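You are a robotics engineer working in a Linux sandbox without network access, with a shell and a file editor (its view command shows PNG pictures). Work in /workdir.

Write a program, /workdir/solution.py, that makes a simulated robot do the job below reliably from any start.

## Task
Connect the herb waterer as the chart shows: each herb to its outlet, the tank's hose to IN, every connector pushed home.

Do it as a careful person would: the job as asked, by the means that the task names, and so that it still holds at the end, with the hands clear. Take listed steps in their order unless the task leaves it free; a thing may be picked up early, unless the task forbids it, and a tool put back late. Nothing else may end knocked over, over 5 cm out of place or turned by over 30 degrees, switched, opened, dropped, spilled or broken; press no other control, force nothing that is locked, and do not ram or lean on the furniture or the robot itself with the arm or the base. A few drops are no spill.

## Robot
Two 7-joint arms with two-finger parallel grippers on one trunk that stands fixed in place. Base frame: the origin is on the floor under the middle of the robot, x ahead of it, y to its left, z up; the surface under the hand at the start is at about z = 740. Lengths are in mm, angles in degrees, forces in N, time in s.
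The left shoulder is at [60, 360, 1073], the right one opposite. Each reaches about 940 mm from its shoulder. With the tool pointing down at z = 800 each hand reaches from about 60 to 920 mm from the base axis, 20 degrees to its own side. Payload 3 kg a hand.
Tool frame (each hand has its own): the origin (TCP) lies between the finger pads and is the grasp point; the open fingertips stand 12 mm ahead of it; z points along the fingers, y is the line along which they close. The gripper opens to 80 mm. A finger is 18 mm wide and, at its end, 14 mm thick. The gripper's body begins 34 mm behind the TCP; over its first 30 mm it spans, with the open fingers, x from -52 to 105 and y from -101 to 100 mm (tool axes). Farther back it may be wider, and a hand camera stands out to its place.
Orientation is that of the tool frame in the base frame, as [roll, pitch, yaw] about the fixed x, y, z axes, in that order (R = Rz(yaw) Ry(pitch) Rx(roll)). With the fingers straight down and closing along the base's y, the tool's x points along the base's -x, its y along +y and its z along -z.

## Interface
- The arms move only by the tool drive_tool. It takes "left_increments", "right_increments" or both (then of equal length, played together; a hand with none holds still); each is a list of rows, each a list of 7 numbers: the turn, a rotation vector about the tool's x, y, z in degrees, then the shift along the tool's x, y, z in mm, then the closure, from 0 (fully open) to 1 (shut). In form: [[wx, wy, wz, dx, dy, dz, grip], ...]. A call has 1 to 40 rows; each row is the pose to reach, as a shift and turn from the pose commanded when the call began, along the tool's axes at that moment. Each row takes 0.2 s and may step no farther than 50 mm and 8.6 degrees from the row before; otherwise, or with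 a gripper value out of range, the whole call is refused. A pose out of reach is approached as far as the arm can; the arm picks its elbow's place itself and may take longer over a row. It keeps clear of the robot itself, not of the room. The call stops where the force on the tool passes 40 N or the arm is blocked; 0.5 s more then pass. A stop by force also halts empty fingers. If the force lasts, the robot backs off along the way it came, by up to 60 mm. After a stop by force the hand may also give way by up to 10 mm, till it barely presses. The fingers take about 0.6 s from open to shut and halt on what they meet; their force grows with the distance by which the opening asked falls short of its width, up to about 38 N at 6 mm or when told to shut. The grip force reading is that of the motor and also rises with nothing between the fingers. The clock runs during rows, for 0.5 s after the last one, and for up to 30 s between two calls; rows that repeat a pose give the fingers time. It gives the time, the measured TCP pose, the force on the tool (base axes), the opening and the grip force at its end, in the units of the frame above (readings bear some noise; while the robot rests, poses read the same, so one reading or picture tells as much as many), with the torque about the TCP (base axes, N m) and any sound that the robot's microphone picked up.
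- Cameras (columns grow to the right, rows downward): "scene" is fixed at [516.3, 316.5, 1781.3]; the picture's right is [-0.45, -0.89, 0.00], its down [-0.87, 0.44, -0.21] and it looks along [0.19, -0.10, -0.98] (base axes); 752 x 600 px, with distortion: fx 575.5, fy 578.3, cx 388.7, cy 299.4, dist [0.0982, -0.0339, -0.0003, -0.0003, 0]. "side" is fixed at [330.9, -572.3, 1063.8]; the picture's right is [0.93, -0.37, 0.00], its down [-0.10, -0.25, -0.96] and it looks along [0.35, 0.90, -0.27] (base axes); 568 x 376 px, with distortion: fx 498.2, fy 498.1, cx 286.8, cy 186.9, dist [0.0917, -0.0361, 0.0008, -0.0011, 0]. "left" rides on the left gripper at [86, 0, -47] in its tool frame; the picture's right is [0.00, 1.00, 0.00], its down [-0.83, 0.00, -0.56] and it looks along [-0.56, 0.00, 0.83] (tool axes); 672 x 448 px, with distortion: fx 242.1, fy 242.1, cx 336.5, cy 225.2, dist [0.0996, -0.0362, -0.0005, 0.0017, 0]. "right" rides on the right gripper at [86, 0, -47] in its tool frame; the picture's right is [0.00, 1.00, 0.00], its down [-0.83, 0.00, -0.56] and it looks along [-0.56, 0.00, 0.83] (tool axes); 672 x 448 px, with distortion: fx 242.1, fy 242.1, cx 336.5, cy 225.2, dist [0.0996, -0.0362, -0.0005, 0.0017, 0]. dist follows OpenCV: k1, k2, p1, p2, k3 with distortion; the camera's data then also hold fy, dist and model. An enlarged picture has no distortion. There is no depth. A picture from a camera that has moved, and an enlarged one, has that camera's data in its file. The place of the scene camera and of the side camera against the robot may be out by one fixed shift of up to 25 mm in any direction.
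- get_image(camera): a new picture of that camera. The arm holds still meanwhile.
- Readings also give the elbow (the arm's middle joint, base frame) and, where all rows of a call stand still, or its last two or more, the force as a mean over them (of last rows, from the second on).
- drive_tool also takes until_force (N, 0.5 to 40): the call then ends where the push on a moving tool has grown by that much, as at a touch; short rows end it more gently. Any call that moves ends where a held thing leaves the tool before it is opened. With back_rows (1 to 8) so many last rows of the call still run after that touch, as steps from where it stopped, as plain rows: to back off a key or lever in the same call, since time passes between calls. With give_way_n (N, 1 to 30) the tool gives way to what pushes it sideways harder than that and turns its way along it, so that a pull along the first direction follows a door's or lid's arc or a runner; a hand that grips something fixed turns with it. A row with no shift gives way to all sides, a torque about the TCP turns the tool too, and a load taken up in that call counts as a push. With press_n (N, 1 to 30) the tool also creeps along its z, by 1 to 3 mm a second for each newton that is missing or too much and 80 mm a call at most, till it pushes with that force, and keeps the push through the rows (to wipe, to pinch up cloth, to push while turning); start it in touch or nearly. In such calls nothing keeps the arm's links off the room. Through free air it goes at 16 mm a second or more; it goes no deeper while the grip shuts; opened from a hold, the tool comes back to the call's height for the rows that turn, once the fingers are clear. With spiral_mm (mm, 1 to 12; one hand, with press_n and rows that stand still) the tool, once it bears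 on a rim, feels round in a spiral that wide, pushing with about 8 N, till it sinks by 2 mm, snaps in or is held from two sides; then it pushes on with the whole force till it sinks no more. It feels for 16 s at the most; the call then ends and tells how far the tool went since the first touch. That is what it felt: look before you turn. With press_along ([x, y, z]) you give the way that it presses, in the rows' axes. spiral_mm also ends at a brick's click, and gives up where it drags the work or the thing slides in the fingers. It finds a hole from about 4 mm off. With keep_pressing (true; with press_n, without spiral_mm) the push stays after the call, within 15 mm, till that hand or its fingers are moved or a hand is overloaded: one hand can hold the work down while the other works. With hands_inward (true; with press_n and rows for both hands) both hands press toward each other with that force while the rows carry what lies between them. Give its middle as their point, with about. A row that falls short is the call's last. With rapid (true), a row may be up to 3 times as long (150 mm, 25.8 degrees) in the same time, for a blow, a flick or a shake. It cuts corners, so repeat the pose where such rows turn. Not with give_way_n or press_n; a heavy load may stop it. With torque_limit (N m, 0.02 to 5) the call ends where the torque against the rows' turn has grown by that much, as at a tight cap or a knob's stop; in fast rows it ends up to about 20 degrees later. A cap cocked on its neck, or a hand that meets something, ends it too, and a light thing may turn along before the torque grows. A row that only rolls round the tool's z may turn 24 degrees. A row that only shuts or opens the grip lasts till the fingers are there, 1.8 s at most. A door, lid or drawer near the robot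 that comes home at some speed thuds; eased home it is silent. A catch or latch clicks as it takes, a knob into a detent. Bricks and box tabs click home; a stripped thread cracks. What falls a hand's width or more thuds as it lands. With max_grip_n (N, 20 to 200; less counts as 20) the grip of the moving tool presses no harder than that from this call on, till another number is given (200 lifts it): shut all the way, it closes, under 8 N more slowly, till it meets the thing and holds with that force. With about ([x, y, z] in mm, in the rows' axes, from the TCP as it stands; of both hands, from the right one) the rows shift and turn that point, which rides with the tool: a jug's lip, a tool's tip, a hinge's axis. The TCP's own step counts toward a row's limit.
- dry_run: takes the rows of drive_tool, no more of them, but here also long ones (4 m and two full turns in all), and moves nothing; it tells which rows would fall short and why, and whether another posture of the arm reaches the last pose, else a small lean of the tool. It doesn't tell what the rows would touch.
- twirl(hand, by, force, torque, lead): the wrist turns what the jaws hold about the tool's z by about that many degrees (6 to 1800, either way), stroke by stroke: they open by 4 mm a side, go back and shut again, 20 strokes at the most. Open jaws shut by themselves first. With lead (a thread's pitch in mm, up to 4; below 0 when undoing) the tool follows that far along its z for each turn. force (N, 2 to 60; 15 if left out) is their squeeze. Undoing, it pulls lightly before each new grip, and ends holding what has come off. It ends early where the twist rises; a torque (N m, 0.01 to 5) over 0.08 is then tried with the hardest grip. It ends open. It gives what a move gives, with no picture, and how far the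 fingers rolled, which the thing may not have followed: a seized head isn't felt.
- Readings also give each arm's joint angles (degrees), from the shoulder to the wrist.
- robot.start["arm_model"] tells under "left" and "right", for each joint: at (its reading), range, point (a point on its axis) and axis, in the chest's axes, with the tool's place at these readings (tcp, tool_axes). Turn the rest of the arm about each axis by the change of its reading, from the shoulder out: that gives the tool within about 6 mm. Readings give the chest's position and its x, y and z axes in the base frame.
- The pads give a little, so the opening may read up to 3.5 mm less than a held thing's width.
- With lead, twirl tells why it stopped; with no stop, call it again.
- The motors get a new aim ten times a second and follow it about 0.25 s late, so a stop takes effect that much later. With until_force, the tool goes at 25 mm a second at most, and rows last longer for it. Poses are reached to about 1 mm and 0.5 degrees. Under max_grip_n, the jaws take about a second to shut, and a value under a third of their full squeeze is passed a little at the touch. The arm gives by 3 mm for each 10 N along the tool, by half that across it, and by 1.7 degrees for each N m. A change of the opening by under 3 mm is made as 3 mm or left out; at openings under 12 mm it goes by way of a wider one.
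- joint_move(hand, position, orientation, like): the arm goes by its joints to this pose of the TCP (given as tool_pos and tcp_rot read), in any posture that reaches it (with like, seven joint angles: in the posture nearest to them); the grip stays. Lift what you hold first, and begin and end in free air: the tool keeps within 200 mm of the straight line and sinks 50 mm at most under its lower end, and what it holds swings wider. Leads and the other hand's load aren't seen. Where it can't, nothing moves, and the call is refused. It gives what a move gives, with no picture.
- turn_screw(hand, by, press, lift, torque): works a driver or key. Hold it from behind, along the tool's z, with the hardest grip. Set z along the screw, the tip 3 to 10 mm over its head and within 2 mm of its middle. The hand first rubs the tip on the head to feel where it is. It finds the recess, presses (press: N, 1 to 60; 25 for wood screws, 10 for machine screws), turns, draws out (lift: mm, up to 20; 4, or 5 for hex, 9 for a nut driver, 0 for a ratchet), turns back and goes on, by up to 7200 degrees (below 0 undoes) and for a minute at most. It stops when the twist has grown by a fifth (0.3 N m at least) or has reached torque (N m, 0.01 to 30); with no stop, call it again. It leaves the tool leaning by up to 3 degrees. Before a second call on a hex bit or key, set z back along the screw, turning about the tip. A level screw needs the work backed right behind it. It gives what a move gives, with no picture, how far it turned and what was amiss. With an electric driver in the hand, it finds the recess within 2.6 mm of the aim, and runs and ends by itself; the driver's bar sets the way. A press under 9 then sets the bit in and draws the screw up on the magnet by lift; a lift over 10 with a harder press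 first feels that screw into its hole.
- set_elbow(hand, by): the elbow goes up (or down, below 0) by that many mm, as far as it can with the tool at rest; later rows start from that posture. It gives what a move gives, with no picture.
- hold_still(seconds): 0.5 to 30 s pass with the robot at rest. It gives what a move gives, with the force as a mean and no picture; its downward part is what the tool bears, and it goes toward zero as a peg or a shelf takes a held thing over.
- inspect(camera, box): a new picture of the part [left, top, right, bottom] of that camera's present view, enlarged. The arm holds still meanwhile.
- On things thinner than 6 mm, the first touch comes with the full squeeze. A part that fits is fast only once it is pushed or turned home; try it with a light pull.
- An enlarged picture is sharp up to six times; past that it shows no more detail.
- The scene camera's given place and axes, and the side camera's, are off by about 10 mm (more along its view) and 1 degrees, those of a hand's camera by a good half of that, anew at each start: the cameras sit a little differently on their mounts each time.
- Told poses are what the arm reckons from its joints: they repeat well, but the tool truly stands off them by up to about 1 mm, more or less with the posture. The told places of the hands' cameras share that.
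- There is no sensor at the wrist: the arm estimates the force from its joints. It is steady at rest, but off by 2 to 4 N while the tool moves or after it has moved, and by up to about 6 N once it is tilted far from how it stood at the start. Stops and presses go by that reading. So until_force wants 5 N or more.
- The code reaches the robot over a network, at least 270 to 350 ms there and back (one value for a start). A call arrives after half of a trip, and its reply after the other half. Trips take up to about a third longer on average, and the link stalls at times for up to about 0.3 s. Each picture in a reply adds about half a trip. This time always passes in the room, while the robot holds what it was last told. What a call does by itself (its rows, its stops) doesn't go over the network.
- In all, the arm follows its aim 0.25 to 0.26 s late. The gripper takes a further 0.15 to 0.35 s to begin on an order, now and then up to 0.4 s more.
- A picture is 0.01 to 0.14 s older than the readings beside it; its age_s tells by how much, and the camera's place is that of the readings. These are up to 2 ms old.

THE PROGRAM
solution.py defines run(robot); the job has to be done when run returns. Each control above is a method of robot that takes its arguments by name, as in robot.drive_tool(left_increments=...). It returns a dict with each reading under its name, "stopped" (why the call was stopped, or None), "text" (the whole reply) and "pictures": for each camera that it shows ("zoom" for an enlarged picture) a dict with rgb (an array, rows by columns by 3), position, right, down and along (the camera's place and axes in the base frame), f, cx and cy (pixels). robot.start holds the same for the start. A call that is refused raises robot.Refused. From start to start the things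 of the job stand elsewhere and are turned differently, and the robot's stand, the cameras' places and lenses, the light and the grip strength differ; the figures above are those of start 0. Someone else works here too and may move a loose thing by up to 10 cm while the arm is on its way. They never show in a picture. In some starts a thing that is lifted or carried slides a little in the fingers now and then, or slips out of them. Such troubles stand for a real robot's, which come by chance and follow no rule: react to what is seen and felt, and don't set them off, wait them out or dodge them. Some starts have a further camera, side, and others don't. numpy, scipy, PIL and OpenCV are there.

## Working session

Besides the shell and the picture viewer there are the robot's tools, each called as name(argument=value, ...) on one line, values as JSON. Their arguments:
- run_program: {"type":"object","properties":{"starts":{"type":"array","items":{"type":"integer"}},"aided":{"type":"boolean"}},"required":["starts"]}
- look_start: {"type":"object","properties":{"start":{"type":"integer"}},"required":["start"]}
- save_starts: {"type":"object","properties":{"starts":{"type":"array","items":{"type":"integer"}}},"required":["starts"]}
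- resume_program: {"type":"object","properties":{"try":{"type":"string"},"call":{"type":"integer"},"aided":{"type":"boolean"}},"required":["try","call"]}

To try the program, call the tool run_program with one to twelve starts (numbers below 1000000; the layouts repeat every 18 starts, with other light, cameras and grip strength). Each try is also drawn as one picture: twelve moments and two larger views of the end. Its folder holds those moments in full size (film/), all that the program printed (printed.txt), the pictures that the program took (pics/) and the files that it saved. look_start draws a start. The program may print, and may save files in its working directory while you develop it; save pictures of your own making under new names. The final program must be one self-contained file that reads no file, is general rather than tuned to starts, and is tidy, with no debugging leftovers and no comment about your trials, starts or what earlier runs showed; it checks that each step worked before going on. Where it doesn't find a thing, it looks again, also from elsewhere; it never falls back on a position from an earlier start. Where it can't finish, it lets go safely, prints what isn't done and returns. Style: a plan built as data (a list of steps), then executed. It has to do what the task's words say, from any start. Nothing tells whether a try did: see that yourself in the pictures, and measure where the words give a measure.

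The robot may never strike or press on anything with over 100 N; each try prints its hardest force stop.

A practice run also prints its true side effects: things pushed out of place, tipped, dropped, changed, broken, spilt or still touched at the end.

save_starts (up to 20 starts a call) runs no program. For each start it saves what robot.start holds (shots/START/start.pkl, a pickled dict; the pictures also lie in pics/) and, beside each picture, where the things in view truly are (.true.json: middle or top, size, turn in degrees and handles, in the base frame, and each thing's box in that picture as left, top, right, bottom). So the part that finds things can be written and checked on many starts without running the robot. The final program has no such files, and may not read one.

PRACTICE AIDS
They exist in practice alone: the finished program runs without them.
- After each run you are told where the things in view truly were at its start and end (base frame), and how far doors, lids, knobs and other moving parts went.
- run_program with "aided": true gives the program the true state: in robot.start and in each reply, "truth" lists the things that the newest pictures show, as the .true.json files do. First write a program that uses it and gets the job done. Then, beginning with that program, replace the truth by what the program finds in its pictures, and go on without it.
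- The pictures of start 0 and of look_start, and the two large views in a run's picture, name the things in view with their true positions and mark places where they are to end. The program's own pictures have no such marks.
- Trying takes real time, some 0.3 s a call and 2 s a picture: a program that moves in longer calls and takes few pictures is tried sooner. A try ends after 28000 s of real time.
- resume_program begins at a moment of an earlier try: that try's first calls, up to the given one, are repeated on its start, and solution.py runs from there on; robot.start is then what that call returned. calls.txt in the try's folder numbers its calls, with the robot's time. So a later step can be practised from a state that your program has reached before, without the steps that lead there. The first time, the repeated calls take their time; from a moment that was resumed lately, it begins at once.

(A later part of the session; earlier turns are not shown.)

View /workdir/tmp/final_closeups.png

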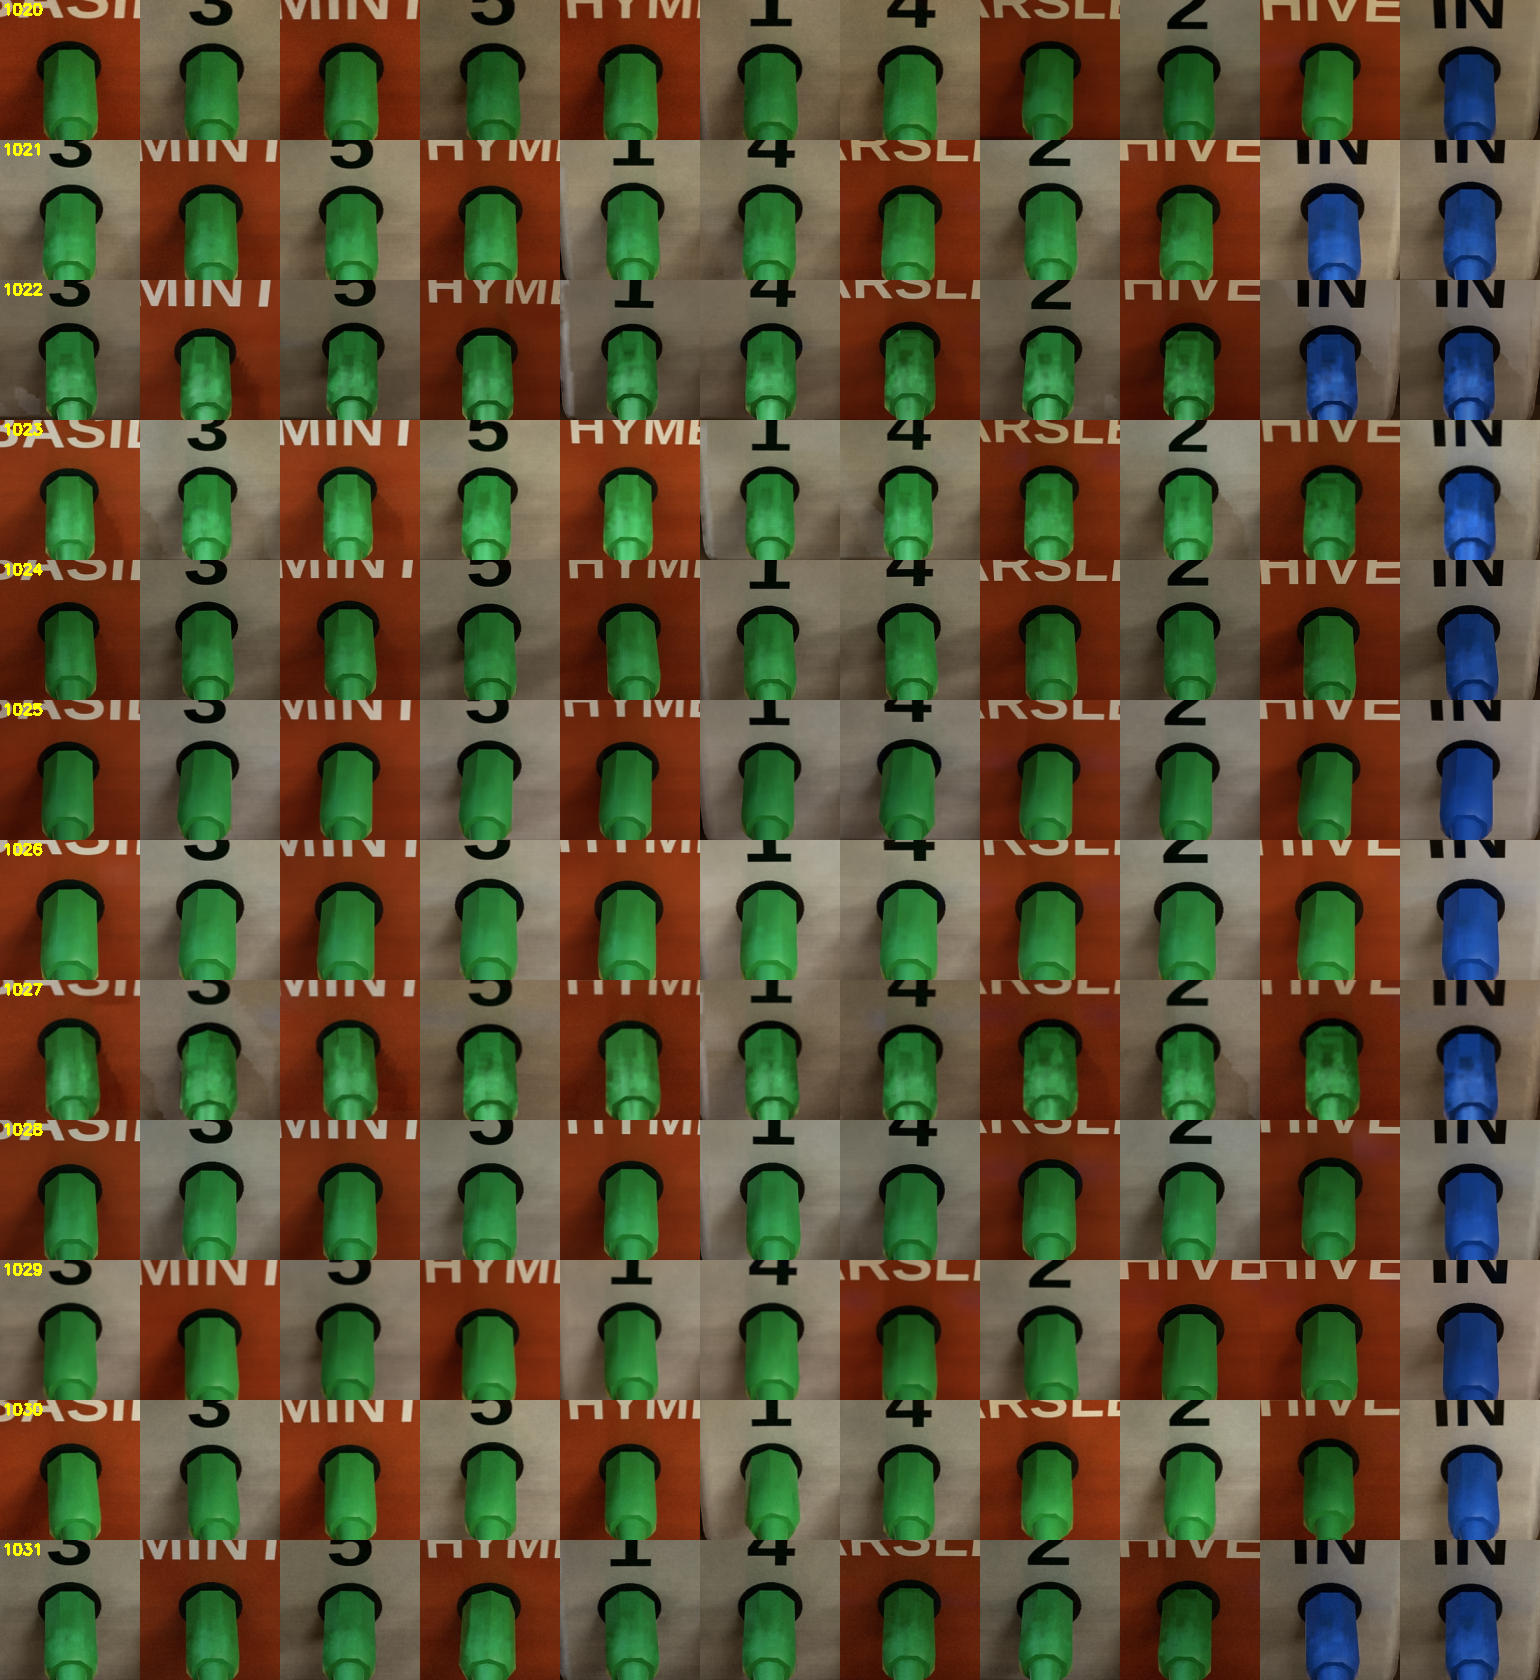

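View /workdir/runs/055_start1030/film.png

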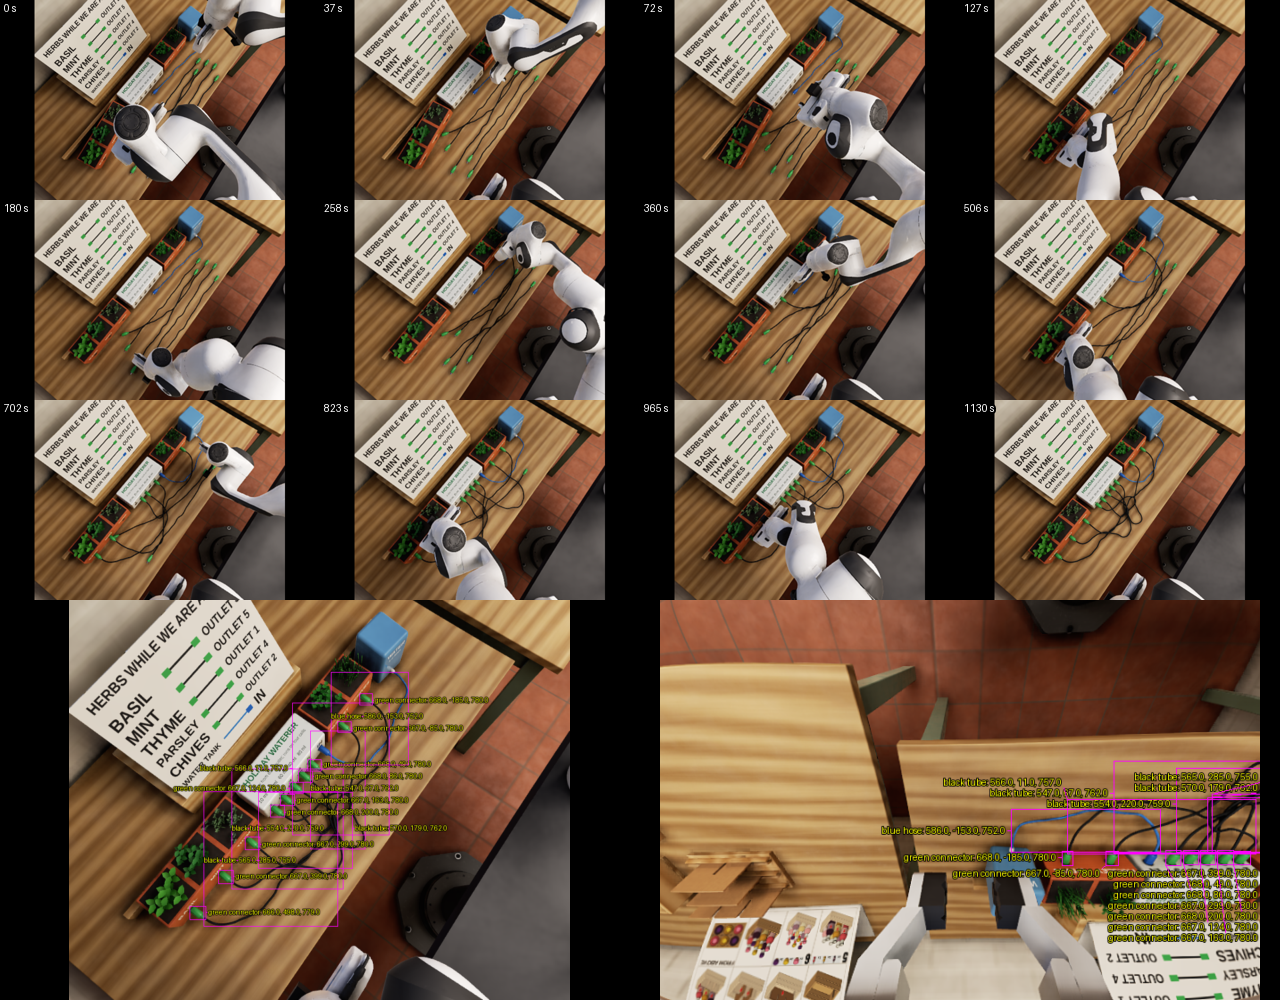

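run_program(starts=[1032,1033,1034,1035,1036,1037,1038,1039,1040,1041,1042,1043])

```text
start 1032: the program ran to its end; ended at 1189 s after 595 calls; force stops 1, the hardest at 40 N; side effects: none; picture: runs/056_start1032/film.png
truly, at the start (base frame, mm): black tube middle [425.0, 253.0, 743.0]; green connector middle [427.0, 550.0, 748.0], turned 168.0 degrees; green connector middle [423.0, -44.0, 748.0], turned 175.0 degrees; black tube middle [507.0, 299.0, 744.0]; green connector middle [503.0, 595.0, 748.0], turned 138.0 degrees; green connector middle [475.0, 10.0, 748.0], turned -112.0 degrees; black tube middle [491.0, 202.0, 743.0]; green connector middle [463.0, 495.0, 748.0], turned 164.0 degrees; green connector middle [526.0, -90.0, 748.0], turned 170.0 degrees; black tube middle [555.0, 298.0, 743.0]; green connector middle [567.0, 594.0, 748.0], turned 156.0 degrees; green connector middle [543.0, 1.0, 748.0], turned 170.0 degrees; black tube middle [602.0, 189.0, 743.0]; green connector middle [628.0, 485.0, 748.0], turned 163.0 degrees; green connector middle [576.0, -106.0, 748.0], turned 171.0 degrees; blue hose middle [619.0, -35.0, 745.0]
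truly, at the end (base frame, mm): black tube middle [534.0, 139.0, 763.0]; green connector middle [668.0, 188.0, 780.0], turned -90.0 degrees; green connector middle [668.0, 15.0, 780.0], turned -90.0 degrees; black tube middle [553.0, 286.0, 762.0]; green connector middle [668.0, 493.0, 780.0], turned -89.0 degrees; green connector middle [668.0, 149.0, 780.0], turned -90.0 degrees; black tube middle [544.0, 276.0, 759.0]; green connector middle [668.0, 393.0, 780.0], turned 42.0 degrees; green connector middle [668.0, 301.0, 780.0], turned -112.0 degrees; black tube middle [542.0, 409.0, 755.0]; green connector middle [668.0, 593.0, 780.0], turned 1.0 degrees; green connector middle [668.0, 226.0, 780.0], turned 147.0 degrees; black tube middle [538.0, 91.0, 756.0]; green connector middle [668.0, 264.0, 780.0], turned 34.0 degrees; green connector middle [668.0, -85.0, 780.0], turned 154.0 degrees; blue hose middle [581.0, -50.0, 753.0]
All connectors are home.

start 1033: the program ran to its end; ended at 1181 s after 568 calls; force stops 0; side effects: none; picture: runs/056_start1033/film.png
truly, at the start (base frame, mm): black tube middle [439.0, -22.0, 743.0]; green connector middle [450.0, 274.0, 748.0], turned 166.0 degrees; green connector middle [428.0, -319.0, 748.0], turned 173.0 degrees; black tube middle [489.0, 147.0, 743.0]; green connector middle [484.0, 444.0, 748.0], turned 168.0 degrees; green connector middle [494.0, -150.0, 748.0], turned 176.0 degrees; black tube middle [592.0, -32.0, 744.0]; green connector middle [660.0, 255.0, 748.0], turned -107.0 degrees; green connector middle [556.0, -326.0, 748.0], turned 161.0 degrees; black tube middle [593.0, 125.0, 743.0]; green connector middle [636.0, 419.0, 748.0], turned 133.0 degrees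; green connector middle [552.0, -169.0, 748.0], turned 92.0 degrees; black tube middle [599.0, 59.0, 745.0]; green connector middle [647.0, 351.0, 748.0], turned 143.0 degrees; green connector middle [507.0, -219.0, 749.0], turned -120.0 degrees; blue hose middle [612.0, -189.0, 745.0]
truly, at the end (base frame, mm): black tube middle [568.0, 101.0, 767.0]; green connector middle [668.0, 234.0, 780.0], turned 41.0 degrees; green connector middle [668.0, 149.0, 780.0], turned -99.0 degrees; black tube middle [549.0, 227.0, 766.0]; green connector middle [668.0, 434.0, 780.0], turned 33.0 degrees; green connector middle [668.0, 73.0, 780.0], turned -106.0 degrees; black tube middle [537.0, -58.0, 758.0]; green connector middle [668.0, 112.0, 779.0], turned -88.0 degrees; green connector middle [668.0, -234.0, 780.0], turned -138.0 degrees; black tube middle [527.0, -18.0, 759.0]; green connector middle [668.0, 36.0, 780.0], turned 90.0 degrees; green connector middle [668.0, -135.0, 780.0], turned 166.0 degrees; black tube middle [535.0, 160.0, 755.0]; green connector middle [667.0, 334.0, 780.0], turned 57.0 degrees; green connector middle [668.0, -2.0, 780.0], turned 180.0 degrees; blue hose middle [602.0, -158.0, 761.0]
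pot 2 to outlet 5 (from the left): the tube is caught
All connectors are home.

start 1034: the program ran to its end; ended at 1054 s after 525 calls; force stops 2, the hardest at 40 N; side effects: none; picture: runs/056_start1034/film.png
truly, at the start (base frame, mm): black tube middle [554.0, 168.0, 743.0]; green connector middle [531.0, 464.0, 748.0], turned 171.0 degrees; green connector middle [578.0, -127.0, 748.0], turned 180.0 degrees; black tube middle [617.0, 350.0, 743.0]; green connector middle [642.0, 645.0, 748.0], turned 160.0 degrees; green connector middle [589.0, 54.0, 748.0], turned 167.0 degrees; black tube middle [624.0, 204.0, 744.0]; green connector middle [604.0, 499.0, 748.0], turned -78.0 degrees; green connector middle [628.0, -93.0, 748.0], turned 172.0 degrees; black tube middle [648.0, 266.0, 743.0]; green connector middle [651.0, 563.0, 748.0], turned 166.0 degrees; green connector middle [645.0, -31.0, 748.0], turned 175.0 degrees; black tube middle [700.0, 204.0, 743.0]; green connector middle [707.0, 501.0, 748.0], turned 168.0 degrees; green connector middle [693.0, -93.0, 748.0], turned 174.0 degrees; blue hose middle [716.0, -49.0, 745.0]
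truly, at the end (base frame, mm): black tube middle [618.0, 99.0, 757.0]; green connector middle [768.0, 186.0, 780.0], turned 75.0 degrees; green connector middle [768.0, 15.0, 780.0], turned 167.0 degrees; black tube middle [645.0, 346.0, 760.0]; green connector middle [768.0, 500.0, 780.0], turned -48.0 degrees; green connector middle [768.0, 148.0, 780.0], turned 158.0 degrees; black tube middle [617.0, 330.0, 759.0]; green connector middle [768.0, 400.0, 780.0], turned -7.0 degrees; green connector middle [768.0, 300.0, 780.0], turned 150.0 degrees; black tube middle [648.0, 397.0, 755.0]; green connector middle [767.0, 599.0, 780.0], turned -18.0 degrees; green connector middle [768.0, 223.0, 780.0], turned 144.0 degrees; black tube middle [641.0, 101.0, 755.0]; green connector middle [768.0, 262.0, 780.0], turned 32.0 degrees; green connector middle [768.0, -85.0, 780.0], turned 133.0 degrees; blue hose middle [693.0, -61.0, 752.0]
All connectors are home.

start 1035: the program ran to its end; ended at 1185 s after 598 calls; force stops 1, the hardest at 40 N; side effects: none; picture: runs/056_start1035/film.png
truly, at the start (base frame, mm): black tube middle [335.0, -6.0, 743.0]; green connector middle [339.0, 291.0, 748.0], turned 167.0 degrees; green connector middle [331.0, -303.0, 748.0], turned 175.0 degrees; black tube middle [437.0, 196.0, 743.0]; green connector middle [492.0, 485.0, 748.0], turned 176.0 degrees; green connector middle [379.0, -94.0, 748.0], turned 165.0 degrees; black tube middle [430.0, -27.0, 744.0]; green connector middle [408.0, 266.0, 748.0], turned -76.0 degrees; green connector middle [429.0, -324.0, 748.0], turned 172.0 degrees; black tube middle [465.0, 98.0, 744.0]; green connector middle [439.0, 390.0, 748.0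], turned -73.0 degrees; green connector middle [464.0, -198.0, 748.0], turned -180.0 degrees; black tube middle [489.0, 26.0, 743.0]; green connector middle [492.0, 323.0, 748.0], turned 166.0 degrees; green connector middle [486.0, -270.0, 748.0], turned 175.0 degrees; blue hose middle [518.0, -244.0, 745.0]
truly, at the end (base frame, mm): black tube middle [447.0, -35.0, 762.0]; green connector middle [568.0, -14.0, 780.0], turned -90.0 degrees; green connector middle [568.0, -185.0, 780.0], turned -176.0 degrees; black tube middle [417.0, 149.0, 758.0]; green connector middle [568.0, 195.0, 780.0], turned -88.0 degrees; green connector middle [568.0, 100.0, 780.0], turned 108.0 degrees; black tube middle [443.0, 140.0, 757.0]; green connector middle [568.0, 295.0, 780.0], turned -1.0 degrees; green connector middle [568.0, -52.0, 780.0], turned 131.0 degrees; black tube middle [442.0, 204.0, 756.0]; green connector middle [568.0, 394.0, 780.0], turned -24.0 degrees; green connector middle [568.0, 24.0, 780.0], turned -154.0 degrees; black tube middle [437.0, -108.0, 756.0]; green connector middle [568.0, 62.0, 780.0], turned -170.0 degrees; green connector middle [567.0, -285.0, 780.0], turned 161.0 degrees; blue hose middle [490.0, -257.0, 752.0]
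pot 2 to outlet 5 (from the left): the right hand's opening of 0.0 mm shows a bad grip
pot 2 to outlet 5 (from the left): the fingers came down on something
All connectors are home.

start 1036: the program ran to its end; ended at 1210 s after 600 calls; force stops 3, the hardest at 40 N; side effects: none; picture: runs/056_start1036/film.png
truly, at the start (base frame, mm): black tube middle [442.0, 133.0, 743.0]; green connector middle [448.0, 430.0, 748.0], turned 148.0 degrees; green connector middle [437.0, -164.0, 748.0], turned 169.0 degrees; black tube middle [480.0, 289.0, 744.0]; green connector middle [466.0, 583.0, 748.0], turned 82.0 degrees; green connector middle [550.0, 6.0, 748.0], turned -151.0 degrees; black tube middle [491.0, 83.0, 743.0]; green connector middle [516.0, 377.0, 748.0], turned 172.0 degrees; green connector middle [475.0, -212.0, 748.0], turned 172.0 degrees; black tube middle [588.0, 217.0, 743.0]; green connector middle [622.0, 512.0, 748.0], turned 151.0 degrees; green connector middle [553.0, -77.0, 748.0], turned 144.0 degrees; black tube middle [603.0, 62.0, 743.0]; green connector middle [637.0, 357.0, 748.0], turned 155.0 degrees; green connector middle [568.0, -233.0, 748.0], turned 168.0 degrees; blue hose middle [605.0, -103.0, 745.0]
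truly, at the end (base frame, mm): black tube middle [517.0, 47.0, 757.0]; green connector middle [667.0, 136.0, 780.0], turned 0.0 degrees; green connector middle [668.0, -33.0, 780.0], turned 167.0 degrees; black tube middle [536.0, 267.0, 757.0]; green connector middle [668.0, 440.0, 780.0], turned -11.0 degrees; green connector middle [668.0, 98.0, 780.0], turned 173.0 degrees; black tube middle [515.0, 299.0, 758.0]; green connector middle [668.0, 340.0, 780.0], turned -44.0 degrees; green connector middle [667.0, 250.0, 780.0], turned -144.0 degrees; black tube middle [542.0, 358.0, 755.0]; green connector middle [668.0, 540.0, 780.0], turned 3.0 degrees; green connector middle [667.0, 174.0, 780.0], turned -134.0 degrees; black tube middle [558.0, 25.0, 757.0]; green connector middle [667.0, 212.0, 780.0], turned -63.0 degrees; green connector middle [668.0, -134.0, 780.0], turned 167.0 degrees; blue hose middle [589.0, -52.0, 752.0]
pot 1 to outlet 3 (from the left): the tube is caught
pot 1 to outlet 3 (from the left): the left hand's opening of 0.0 mm shows a bad grip
the tank's hose to IN: the right hand's opening of 0.0 mm shows a bad grip
All connectors are home.

start 1037: the program ran to its end; ended at 1108 s after 551 calls; force stops 2, the hardest at 40 N; side effects: none; picture: runs/056_start1037/film.png
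truly, at the start (base frame, mm): black tube middle [564.0, 50.0, 743.0]; green connector middle [547.0, 347.0, 748.0], turned 166.0 degrees; green connector middle [582.0, -245.0, 748.0], turned 179.0 degrees; black tube middle [572.0, 176.0, 744.0]; green connector middle [573.0, 473.0, 748.0], turned 163.0 degrees; green connector middle [562.0, -120.0, 748.0], turned -96.0 degrees; black tube middle [608.0, -26.0, 744.0]; green connector middle [639.0, 269.0, 748.0], turned -66.0 degrees; green connector middle [588.0, -322.0, 748.0], turned 172.0 degrees; black tube middle [620.0, 160.0, 743.0]; green connector middle [612.0, 451.0, 748.0], turned 144.0 degrees; green connector middle [642.0, -129.0, 748.0], turned 159.0 degrees; black tube middle [695.0, 71.0, 743.0]; green connector middle [703.0, 367.0, 748.0], turned 166.0 degrees; green connector middle [686.0, -226.0, 748.0], turned 174.0 degrees; blue hose middle [699.0, -182.0, 745.0]
truly, at the end (base frame, mm): black tube middle [677.0, 124.0, 777.0]; green connector middle [768.0, 246.0, 780.0], turned 96.0 degrees; green connector middle [768.0, 149.0, 780.0], turned -132.0 degrees; black tube middle [637.0, 166.0, 760.0]; green connector middle [768.0, 345.0, 780.0], turned 9.0 degrees; green connector middle [768.0, -3.0, 780.0], turned -165.0 degrees; black tube middle [617.0, -48.0, 758.0]; green connector middle [768.0, 35.0, 780.0], turned -161.0 degrees; green connector middle [768.0, -135.0, 780.0], turned 126.0 degrees; black tube middle [643.0, 257.0, 755.0]; green connector middle [768.0, 445.0, 780.0], turned 2.0 degrees; green connector middle [768.0, 73.0, 780.0], turned -179.0 degrees; black tube middle [637.0, -61.0, 755.0]; green connector middle [768.0, 111.0, 780.0], turned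 -15.0 degrees; green connector middle [768.0, -235.0, 780.0], turned 142.0 degrees; blue hose middle [683.0, -202.0, 753.0]
All connectors are home.

start 1038: the program ran to its end; ended at 1170 s after 580 calls; force stops 0; side effects: none; picture: runs/056_start1038/film.png
truly, at the start (base frame, mm): black tube middle [538.0, -29.0, 743.0]; green connector middle [549.0, 268.0, 748.0], turned 166.0 degrees; green connector middle [528.0, -325.0, 748.0], turned 174.0 degrees; black tube middle [577.0, 132.0, 743.0]; green connector middle [564.0, 428.0, 748.0], turned 171.0 degrees; green connector middle [589.0, -165.0, 748.0], turned 178.0 degrees; black tube middle [712.0, -58.0, 743.0]; green connector middle [745.0, 237.0, 748.0], turned 162.0 degrees; green connector middle [679.0, -353.0, 748.0], turned 169.0 degrees; black tube middle [660.0, 114.0, 744.0]; green connector middle [679.0, 410.0, 748.0], turned -2.0 degrees; green connector middle [643.0, -183.0, 748.0], turned 179.0 degrees; black tube middle [668.0, 0.0, 743.0]; green connector middle [699.0, 295.0, 748.0], turned 158.0 degrees; green connector middle [639.0, -295.0, 748.0], turned 167.0 degrees; blue hose middle [734.0, -244.0, 745.0]
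truly, at the end (base frame, mm): black tube middle [617.0, -97.0, 758.0]; green connector middle [767.0, -16.0, 780.0], turned -7.0 degrees; green connector middle [768.0, -185.0, 780.0], turned 121.0 degrees; black tube middle [615.0, 148.0, 758.0]; green connector middle [768.0, 190.0, 780.0], turned -38.0 degrees; green connector middle [767.0, 98.0, 780.0], turned -104.0 degrees; black tube middle [636.0, -109.0, 757.0]; green connector middle [767.0, 60.0, 780.0], turned -42.0 degrees; green connector middle [767.0, -285.0, 780.0], turned 174.0 degrees; black tube middle [636.0, 118.0, 757.0]; green connector middle [768.0, 290.0, 780.0], turned -88.0 degrees; green connector middle [767.0, -54.0, 780.0], turned -91.0 degrees; black tube middle [643.0, 204.0, 756.0]; green connector middle [768.0, 390.0, 780.0], turned 64.0 degrees; green connector middle [767.0, 22.0, 780.0], turned -112.0 degrees; blue hose middle [691.0, -257.0, 752.0]
All connectors are home.

start 1039: the program ran to its end; ended at 1057 s after 514 calls; force stops 0; side effects: none; picture: runs/056_start1039/film.png
truly, at the start (base frame, mm): black tube middle [433.0, 231.0, 743.0]; green connector middle [439.0, 528.0, 748.0], turned 167.0 degrees; green connector middle [427.0, -66.0, 748.0], turned 174.0 degrees; black tube middle [499.0, 333.0, 743.0]; green connector middle [514.0, 629.0, 748.0], turned 165.0 degrees; green connector middle [483.0, 37.0, 748.0], turned 173.0 degrees; black tube middle [511.0, 215.0, 743.0]; green connector middle [530.0, 512.0, 748.0], turned 165.0 degrees; green connector middle [493.0, -81.0, 748.0], turned 172.0 degrees; black tube middle [590.0, 349.0, 743.0]; green connector middle [624.0, 645.0, 748.0], turned 160.0 degrees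; green connector middle [557.0, 54.0, 748.0], turned 176.0 degrees; black tube middle [578.0, 260.0, 744.0]; green connector middle [567.0, 556.0, 748.0], turned 171.0 degrees; green connector middle [595.0, -35.0, 748.0], turned 173.0 degrees; blue hose middle [627.0, -44.0, 745.0]
truly, at the end (base frame, mm): black tube middle [518.0, 111.0, 758.0]; green connector middle [667.0, 185.0, 780.0], turned -21.0 degrees; green connector middle [668.0, 15.0, 780.0], turned 179.0 degrees; black tube middle [544.0, 296.0, 757.0]; green connector middle [668.0, 485.0, 780.0], turned 0.0 degrees; green connector middle [667.0, 147.0, 780.0], turned -147.0 degrees; black tube middle [530.0, 289.0, 759.0]; green connector middle [668.0, 385.0, 780.0], turned -73.0 degrees; green connector middle [667.0, 299.0, 779.0], turned 170.0 degrees; black tube middle [540.0, 402.0, 756.0]; green connector middle [668.0, 585.0, 780.0], turned 15.0 degrees; green connector middle [667.0, 223.0, 779.0], turned 153.0 degrees; black tube middle [538.0, 95.0, 756.0]; green connector middle [667.0, 261.0, 780.0], turned -11.0 degrees; green connector middle [668.0, -85.0, 780.0], turned 147.0 degrees; blue hose middle [589.0, -58.0, 752.0]
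All connectors are home.

start 1040: the program ran to its end; ended at 1185 s after 548 calls; force stops 0; side effects: none; picture: runs/056_start1040/film.png
truly, at the start (base frame, mm): black tube middle [350.0, 31.0, 743.0]; green connector middle [356.0, 328.0, 748.0], turned 166.0 degrees; green connector middle [343.0, -266.0, 748.0], turned 174.0 degrees; black tube middle [379.0, 205.0, 743.0]; green connector middle [364.0, 501.0, 748.0], turned 170.0 degrees; green connector middle [394.0, -92.0, 748.0], turned 178.0 degrees; black tube middle [409.0, -56.0, 743.0]; green connector middle [417.0, 241.0, 748.0], turned 165.0 degrees; green connector middle [402.0, -352.0, 748.0], turned 174.0 degrees; black tube middle [479.0, 136.0, 744.0]; green connector middle [484.0, 421.0, 748.0], turned -168.0 degrees; green connector middle [424.0, -153.0, 748.0], turned 106.0 degrees; black tube middle [458.0, 111.0, 743.0]; green connector middle [424.0, 404.0, 748.0], turned 178.0 degrees; green connector middle [502.0, -179.0, 748.0], turned 174.0 degrees; blue hose middle [512.0, -186.0, 745.0]
truly, at the end (base frame, mm): black tube middle [421.0, -25.0, 757.0]; green connector middle [568.0, 36.0, 780.0], turned 48.0 degrees; green connector middle [567.0, -135.0, 780.0], turned 135.0 degrees; black tube middle [439.0, 255.0, 757.0]; green connector middle [568.0, 434.0, 780.0], turned 0.0 degrees; green connector middle [568.0, 74.0, 780.0], turned -117.0 degrees; black tube middle [416.0, 195.0, 758.0]; green connector middle [568.0, 235.0, 780.0], turned -14.0 degrees; green connector middle [568.0, 150.0, 780.0], turned 157.0 degrees; black tube middle [437.0, 164.0, 754.0]; green connector middle [568.0, 335.0, 780.0], turned 19.0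 degrees; green connector middle [567.0, -2.0, 779.0], turned -101.0 degrees; black tube middle [441.0, -58.0, 756.0]; green connector middle [567.0, 112.0, 780.0], turned -91.0 degrees; green connector middle [567.0, -235.0, 780.0], turned 133.0 degrees; blue hose middle [486.0, -205.0, 752.0]
All connectors are home.

start 1041: the program ran to its end; ended at 987 s after 486 calls; force stops 3, the hardest at 40 N; side effects: none; picture: runs/056_start1041/film.png
truly, at the start (base frame, mm): black tube middle [554.0, 135.0, 743.0]; green connector middle [544.0, 432.0, 748.0], turned 160.0 degrees; green connector middle [566.0, -162.0, 748.0], turned -180.0 degrees; black tube middle [581.0, 227.0, 743.0]; green connector middle [583.0, 523.0, 748.0], turned 156.0 degrees; green connector middle [597.0, -69.0, 748.0], turned -179.0 degrees; black tube middle [604.0, 165.0, 743.0]; green connector middle [599.0, 462.0, 748.0], turned 152.0 degrees; green connector middle [608.0, -131.0, 748.0], turned 137.0 degrees; black tube middle [700.0, 231.0, 743.0]; green connector middle [734.0, 526.0, 748.0], turned 161.0 degrees; green connector middle [666.0, -63.0, 748.0], turned 169.0 degrees; black tube middle [664.0, 170.0, 743.0]; green connector middle [686.0, 466.0, 748.0], turned 164.0 degrees; green connector middle [642.0, -126.0, 748.0], turned 171.0 degrees; blue hose middle [710.0, -101.0, 745.0]
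truly, at the end (base frame, mm): black tube middle [616.0, 299.0, 758.0]; green connector middle [768.0, 346.0, 780.0], turned -29.0 degrees; green connector middle [768.0, 249.0, 780.0], turned 163.0 degrees; black tube middle [637.0, 268.0, 757.0]; green connector middle [768.0, 446.0, 780.0], turned 4.0 degrees; green connector middle [767.0, 97.0, 780.0], turned -173.0 degrees; black tube middle [617.0, 43.0, 757.0]; green connector middle [768.0, 135.0, 780.0], turned -40.0 degrees; green connector middle [768.0, -36.0, 780.0], turned 137.0 degrees; black tube middle [643.0, 357.0, 756.0]; green connector middle [768.0, 546.0, 780.0], turned 20.0 degrees; green connector middle [768.0, 173.0, 780.0], turned -105.0 degrees; black tube middle [638.0, 43.0, 755.0]; green connector middle [768.0, 211.0, 780.0], turned 57.0 degrees; green connector middle [768.0, -136.0, 780.0], turned 167.0 degrees; blue hose middle [689.0, -111.0, 752.0]
All connectors are home.

start 1042: the program ran to its end; ended at 1190 s after 571 calls; force stops 0; side effects: none; picture: runs/056_start1042/film.png
truly, at the start (base frame, mm): black tube middle [351.0, 29.0, 743.0]; green connector middle [346.0, 326.0, 748.0], turned 168.0 degrees; green connector middle [357.0, -268.0, 748.0], turned 176.0 degrees; black tube middle [395.0, 201.0, 743.0]; green connector middle [405.0, 498.0, 748.0], turned 164.0 degrees; green connector middle [384.0, -95.0, 748.0], turned 173.0 degrees; black tube middle [425.0, 6.0, 743.0]; green connector middle [425.0, 303.0, 748.0], turned 166.0 degrees; green connector middle [424.0, -290.0, 748.0], turned 175.0 degrees; black tube middle [555.0, 228.0, 743.0]; green connector middle [552.0, 524.0, 748.0], turned 155.0 degrees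; green connector middle [567.0, -69.0, 748.0], turned 167.0 degrees; black tube middle [524.0, 124.0, 743.0]; green connector middle [504.0, 421.0, 748.0], turned 162.0 degrees; green connector middle [546.0, -172.0, 748.0], turned -180.0 degrees; blue hose middle [495.0, -194.0, 745.0]
truly, at the end (base frame, mm): black tube middle [415.0, 183.0, 758.0]; green connector middle [568.0, 235.0, 780.0], turned 35.0 degrees; green connector middle [568.0, 149.0, 780.0], turned 129.0 degrees; black tube middle [435.0, 162.0, 757.0]; green connector middle [568.0, 335.0, 780.0], turned 15.0 degrees; green connector middle [568.0, -3.0, 780.0], turned -169.0 degrees; black tube middle [417.0, -55.0, 757.0]; green connector middle [567.0, 35.0, 779.0], turned 16.0 degrees; green connector middle [568.0, -135.0, 780.0], turned -173.0 degrees; black tube middle [441.0, 256.0, 757.0]; green connector middle [568.0, 435.0, 780.0], turned 13.0 degrees; green connector middle [568.0, 73.0, 780.0], turned -102.0 degrees; black tube middle [442.0, -56.0, 754.0]; green connector middle [568.0, 111.0, 780.0], turned -61.0 degrees; green connector middle [568.0, -235.0, 779.0], turned 155.0 degrees; blue hose middle [481.0, -208.0, 756.0]
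pot 5 to outlet 2 (from the left): the connector has slipped in the fingers
All connectors are home.

start 1043: the program ran to its end; ended at 1186 s after 573 calls; force stops 2, the hardest at 40 N; side effects: none; picture: runs/056_start1043/film.png
truly, at the start (base frame, mm): black tube middle [443.0, 161.0, 743.0]; green connector middle [434.0, 458.0, 748.0], turned 157.0 degrees; green connector middle [452.0, -136.0, 748.0], turned 173.0 degrees; black tube middle [471.0, 234.0, 743.0]; green connector middle [457.0, 531.0, 748.0], turned 168.0 degrees; green connector middle [485.0, -62.0, 748.0], turned 177.0 degrees; black tube middle [539.0, 130.0, 744.0]; green connector middle [504.0, 424.0, 748.0], turned -33.0 degrees; green connector middle [556.0, -166.0, 748.0], turned 164.0 degrees; black tube middle [546.0, 317.0, 747.0]; green connector middle [529.0, 609.0, 749.0], turned -5.0 degrees; green connector middle [661.0, 63.0, 748.0], turned -134.0 degrees; black tube middle [546.0, 213.0, 745.0]; green connector middle [584.0, 498.0, 748.0], turned 45.0 degrees; green connector middle [388.0, -11.0, 746.0], turned 160.0 degrees; blue hose middle [626.0, -91.0, 745.0]
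truly, at the end (base frame, mm): black tube middle [518.0, 279.0, 759.0]; green connector middle [668.0, 347.0, 780.0], turned 17.0 degrees; green connector middle [668.0, 249.0, 780.0], turned 133.0 degrees; black tube middle [517.0, 44.0, 758.0]; green connector middle [668.0, 135.0, 780.0], turned 84.0 degrees; green connector middle [667.0, -36.0, 780.0], turned 168.0 degrees; black tube middle [539.0, 43.0, 756.0]; green connector middle [668.0, 211.0, 780.0], turned -56.0 degrees; green connector middle [668.0, -136.0, 780.0], turned 163.0 degrees; black tube middle [546.0, 358.0, 761.0]; green connector middle [668.0, 546.0, 780.0], turned 153.0 degrees; green connector middle [668.0, 173.0, 780.0], turned 86.0 degrees; black tube middle [538.0, 277.0, 756.0]; green connector middle [668.0, 447.0, 780.0], turned -89.0 degrees; green connector middle [668.0, 97.0, 780.0], turned -91.0 degrees; blue hose middle [593.0, -107.0, 753.0]
All connectors are home.
```

```bash
cd /workdir && cmp final.py solution.py && cmp keep/final_054.py solution.py && echo same && wc -l solution.py && ls runs | tail -15 && ls runs/056_start1033 && ls runs/056_start1033/pics | tail -20 && sed -n 1,60p dev.py
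```

```text
same
2137 solution.py
055_start1029
055_start1030
055_start1031
056_start1032
056_start1033
056_start1034
056_start1035
056_start1036
056_start1037
056_start1038
056_start1039
056_start1040
056_start1041
056_start1042
056_start1043
calls.txt
film
film.png
pics
printed.txt
solution.py
585_zoom.json
585_zoom.png
589_zoom.json
589_zoom.png
593_zoom.json
593_zoom.png
595_zoom.json
595_zoom.png
597_zoom.json
597_zoom.png
601_zoom.json
601_zoom.png
606_zoom.json
606_zoom.png
610_zoom.json
610_zoom.png
614_zoom.json
614_zoom.png
623_zoom.json
623_zoom.png
import pickle,glob,re,sys,os,time
from mont import mont,save
_parts=sorted(glob.glob('src/p*.py'))
for _p in _parts: exec(compile(open(_p).read(),_p,'exec'),globals())
np.set_printoptions(precision=1,suppress=True,linewidth=220)
class Run:
    def __init__(s,d):
        s.d=d if '/' in d else 'runs/'+d
        L=pickle.load(open(s.d+'/log.pkl','rb')); s.log=L['log']; s.notes=L['notes']
        s.files=[f for f in sorted(glob.glob(s.d+'/pics/*.png'),key=lambda f:int(os.path.basename(f).split('_')[0])) if not os.path.basename(f).startswith('000_') and re.search('_(left|right|zoom).png',f)]
        if len(s.files)!=len(s.log): s.files=s.files[len(s.files)-len(s.log):]
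    def view(s,i):
        k={a:b for a,b in s.log[i]['view'].items() if a!='n'}
        return View(cv2.imread(s.files[i])[...,::-1].copy(),**k)
    def idx(s,tag): return [i for i,e in enumerate(s.log) if e['tag']==tag]
    def views(s,tag): return [s.view(i) for i in s.idx(tag)]
    def pose(s,i): return Pose(**s.log[i]['pose'])
def draw_survey(S,scale=1.4,extra=None):
    im=cv2.resize(S.rgb,None,fx=scale,fy=scale,interpolation=cv2.INTER_CUBIC)
    P=lambda p:tuple(np.round((S.pixels(p)+.5)*scale-.5).astype(int).tolist())
    for k,c in enumerate(S.connectors):
        cv2.arrowedLine(im,P(c.point(0)),P(c.point(30)),(255,0,255),1,tipLength=.2); cv2.putText(im,str(k),P(c.point(42)),0,.5,(255,255,0),1)
    return im
def note(*a): pass
def draw_fit(c,v,size=70,px=400,extra=()):
    s=v.scale_at(c.position); m=v.project(c.position); k=px/(size*s)
    M=np.array([[-k,0,px/2+k*m[0]],[0,-k,px/2+k*m[1]]])
    im=cv2.warpAffine(v.rgb,M,(px,px),flags=cv2.INTER_CUBIC)
    for cc,col in [(c,(255,0,255))]+[(e,(255,255,0)) for e in extra]:
        for corners,_ in outlines(cc,v):
            cv2.polylines(im,[np.round(16*(corners@M[:,:2].T+M[:,2])).astype(np.int32)],True,col,1,cv2.LINE_AA,4)
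    return im
def groups(r,tag):
    I=r.idx(tag); G=[]
    for i in I:
        if G and G[-1][-1]==i-1 and not (tag=='overlook' and len(G[-1])==5): G[-1].append(i)
        else: G.append([i])
    return G
BOXES=[[0,1,2],[3,4,5,6,7,8],[9,10]]
PAIRS=[(0,5),(1,7),(2,3),(9,6),(10,4)]
def state(r,k):
    """survey k of a run: views,row,plugged"""
    G=groups(r,'overlook')[k]; views=[r.view(i) for i in G]
    e=r.log[min(G[-1]+1,len(r.log)-1)]; e0=r.log[G[0]]
    row=Row(e['sockets'].copy()) if e['tag']!='overlook' else Row(e0['sockets'].copy())
    pl={}
    for s,c in e0['plugged'].items():
        yaw=Row(row.sockets[next(b for b in BOXES if s in b)]).yaw
        pl[s]=Connector(c,row.sockets[s]-FRONT*heading(yaw),yaw)
    return views,row,pl
def open_ends(S,pl):
    return [pl[a] for p in PAIRS for a,b in (p,p[::-1]) if a in pl and b not in pl]+[c for c in S.connectors if c.colour=='green']
```

```bash
cd /workdir && cat > tmp/mos056.py <<'E'
import glob,os,cv2,numpy as np
for name,starts in (('a',range(1032,1038)),('b',range(1038,1044))):
    rows=[]
    for s in starts:
        fs=sorted(glob.glob(f'runs/056_start{s}/pics/*_zoom.png'),key=lambda f:int(os.path.basename(f).split('_')[0]))[-11:]
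        tiles=[]
        for f in fs:
            im=cv2.imread(f); h,w=im.shape[:2]
            c=im[max(0,h//2-110):h//2+110,max(0,w//2-110):w//2+110]
            c=cv2.resize(c,(180,180),interpolation=cv2.INTER_AREA)
            tiles.append(c)
        r=np.hstack(tiles); cv2.putText(r,str(s),(4,16),0,.55,(0,255,255),2)
        rows.append(r)
    cv2.imwrite(f'tmp/final056_{name}.png',np.vstack(rows))
E
python3 tmp/mos056.py && ls -la tmp/final056_*
```

```text
-rw-r--r-- 1 agent agent 2872506 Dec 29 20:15 tmp/final056_a.png
-rw-r--r-- 1 agent agent 2790104 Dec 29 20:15 tmp/final056_b.png
```

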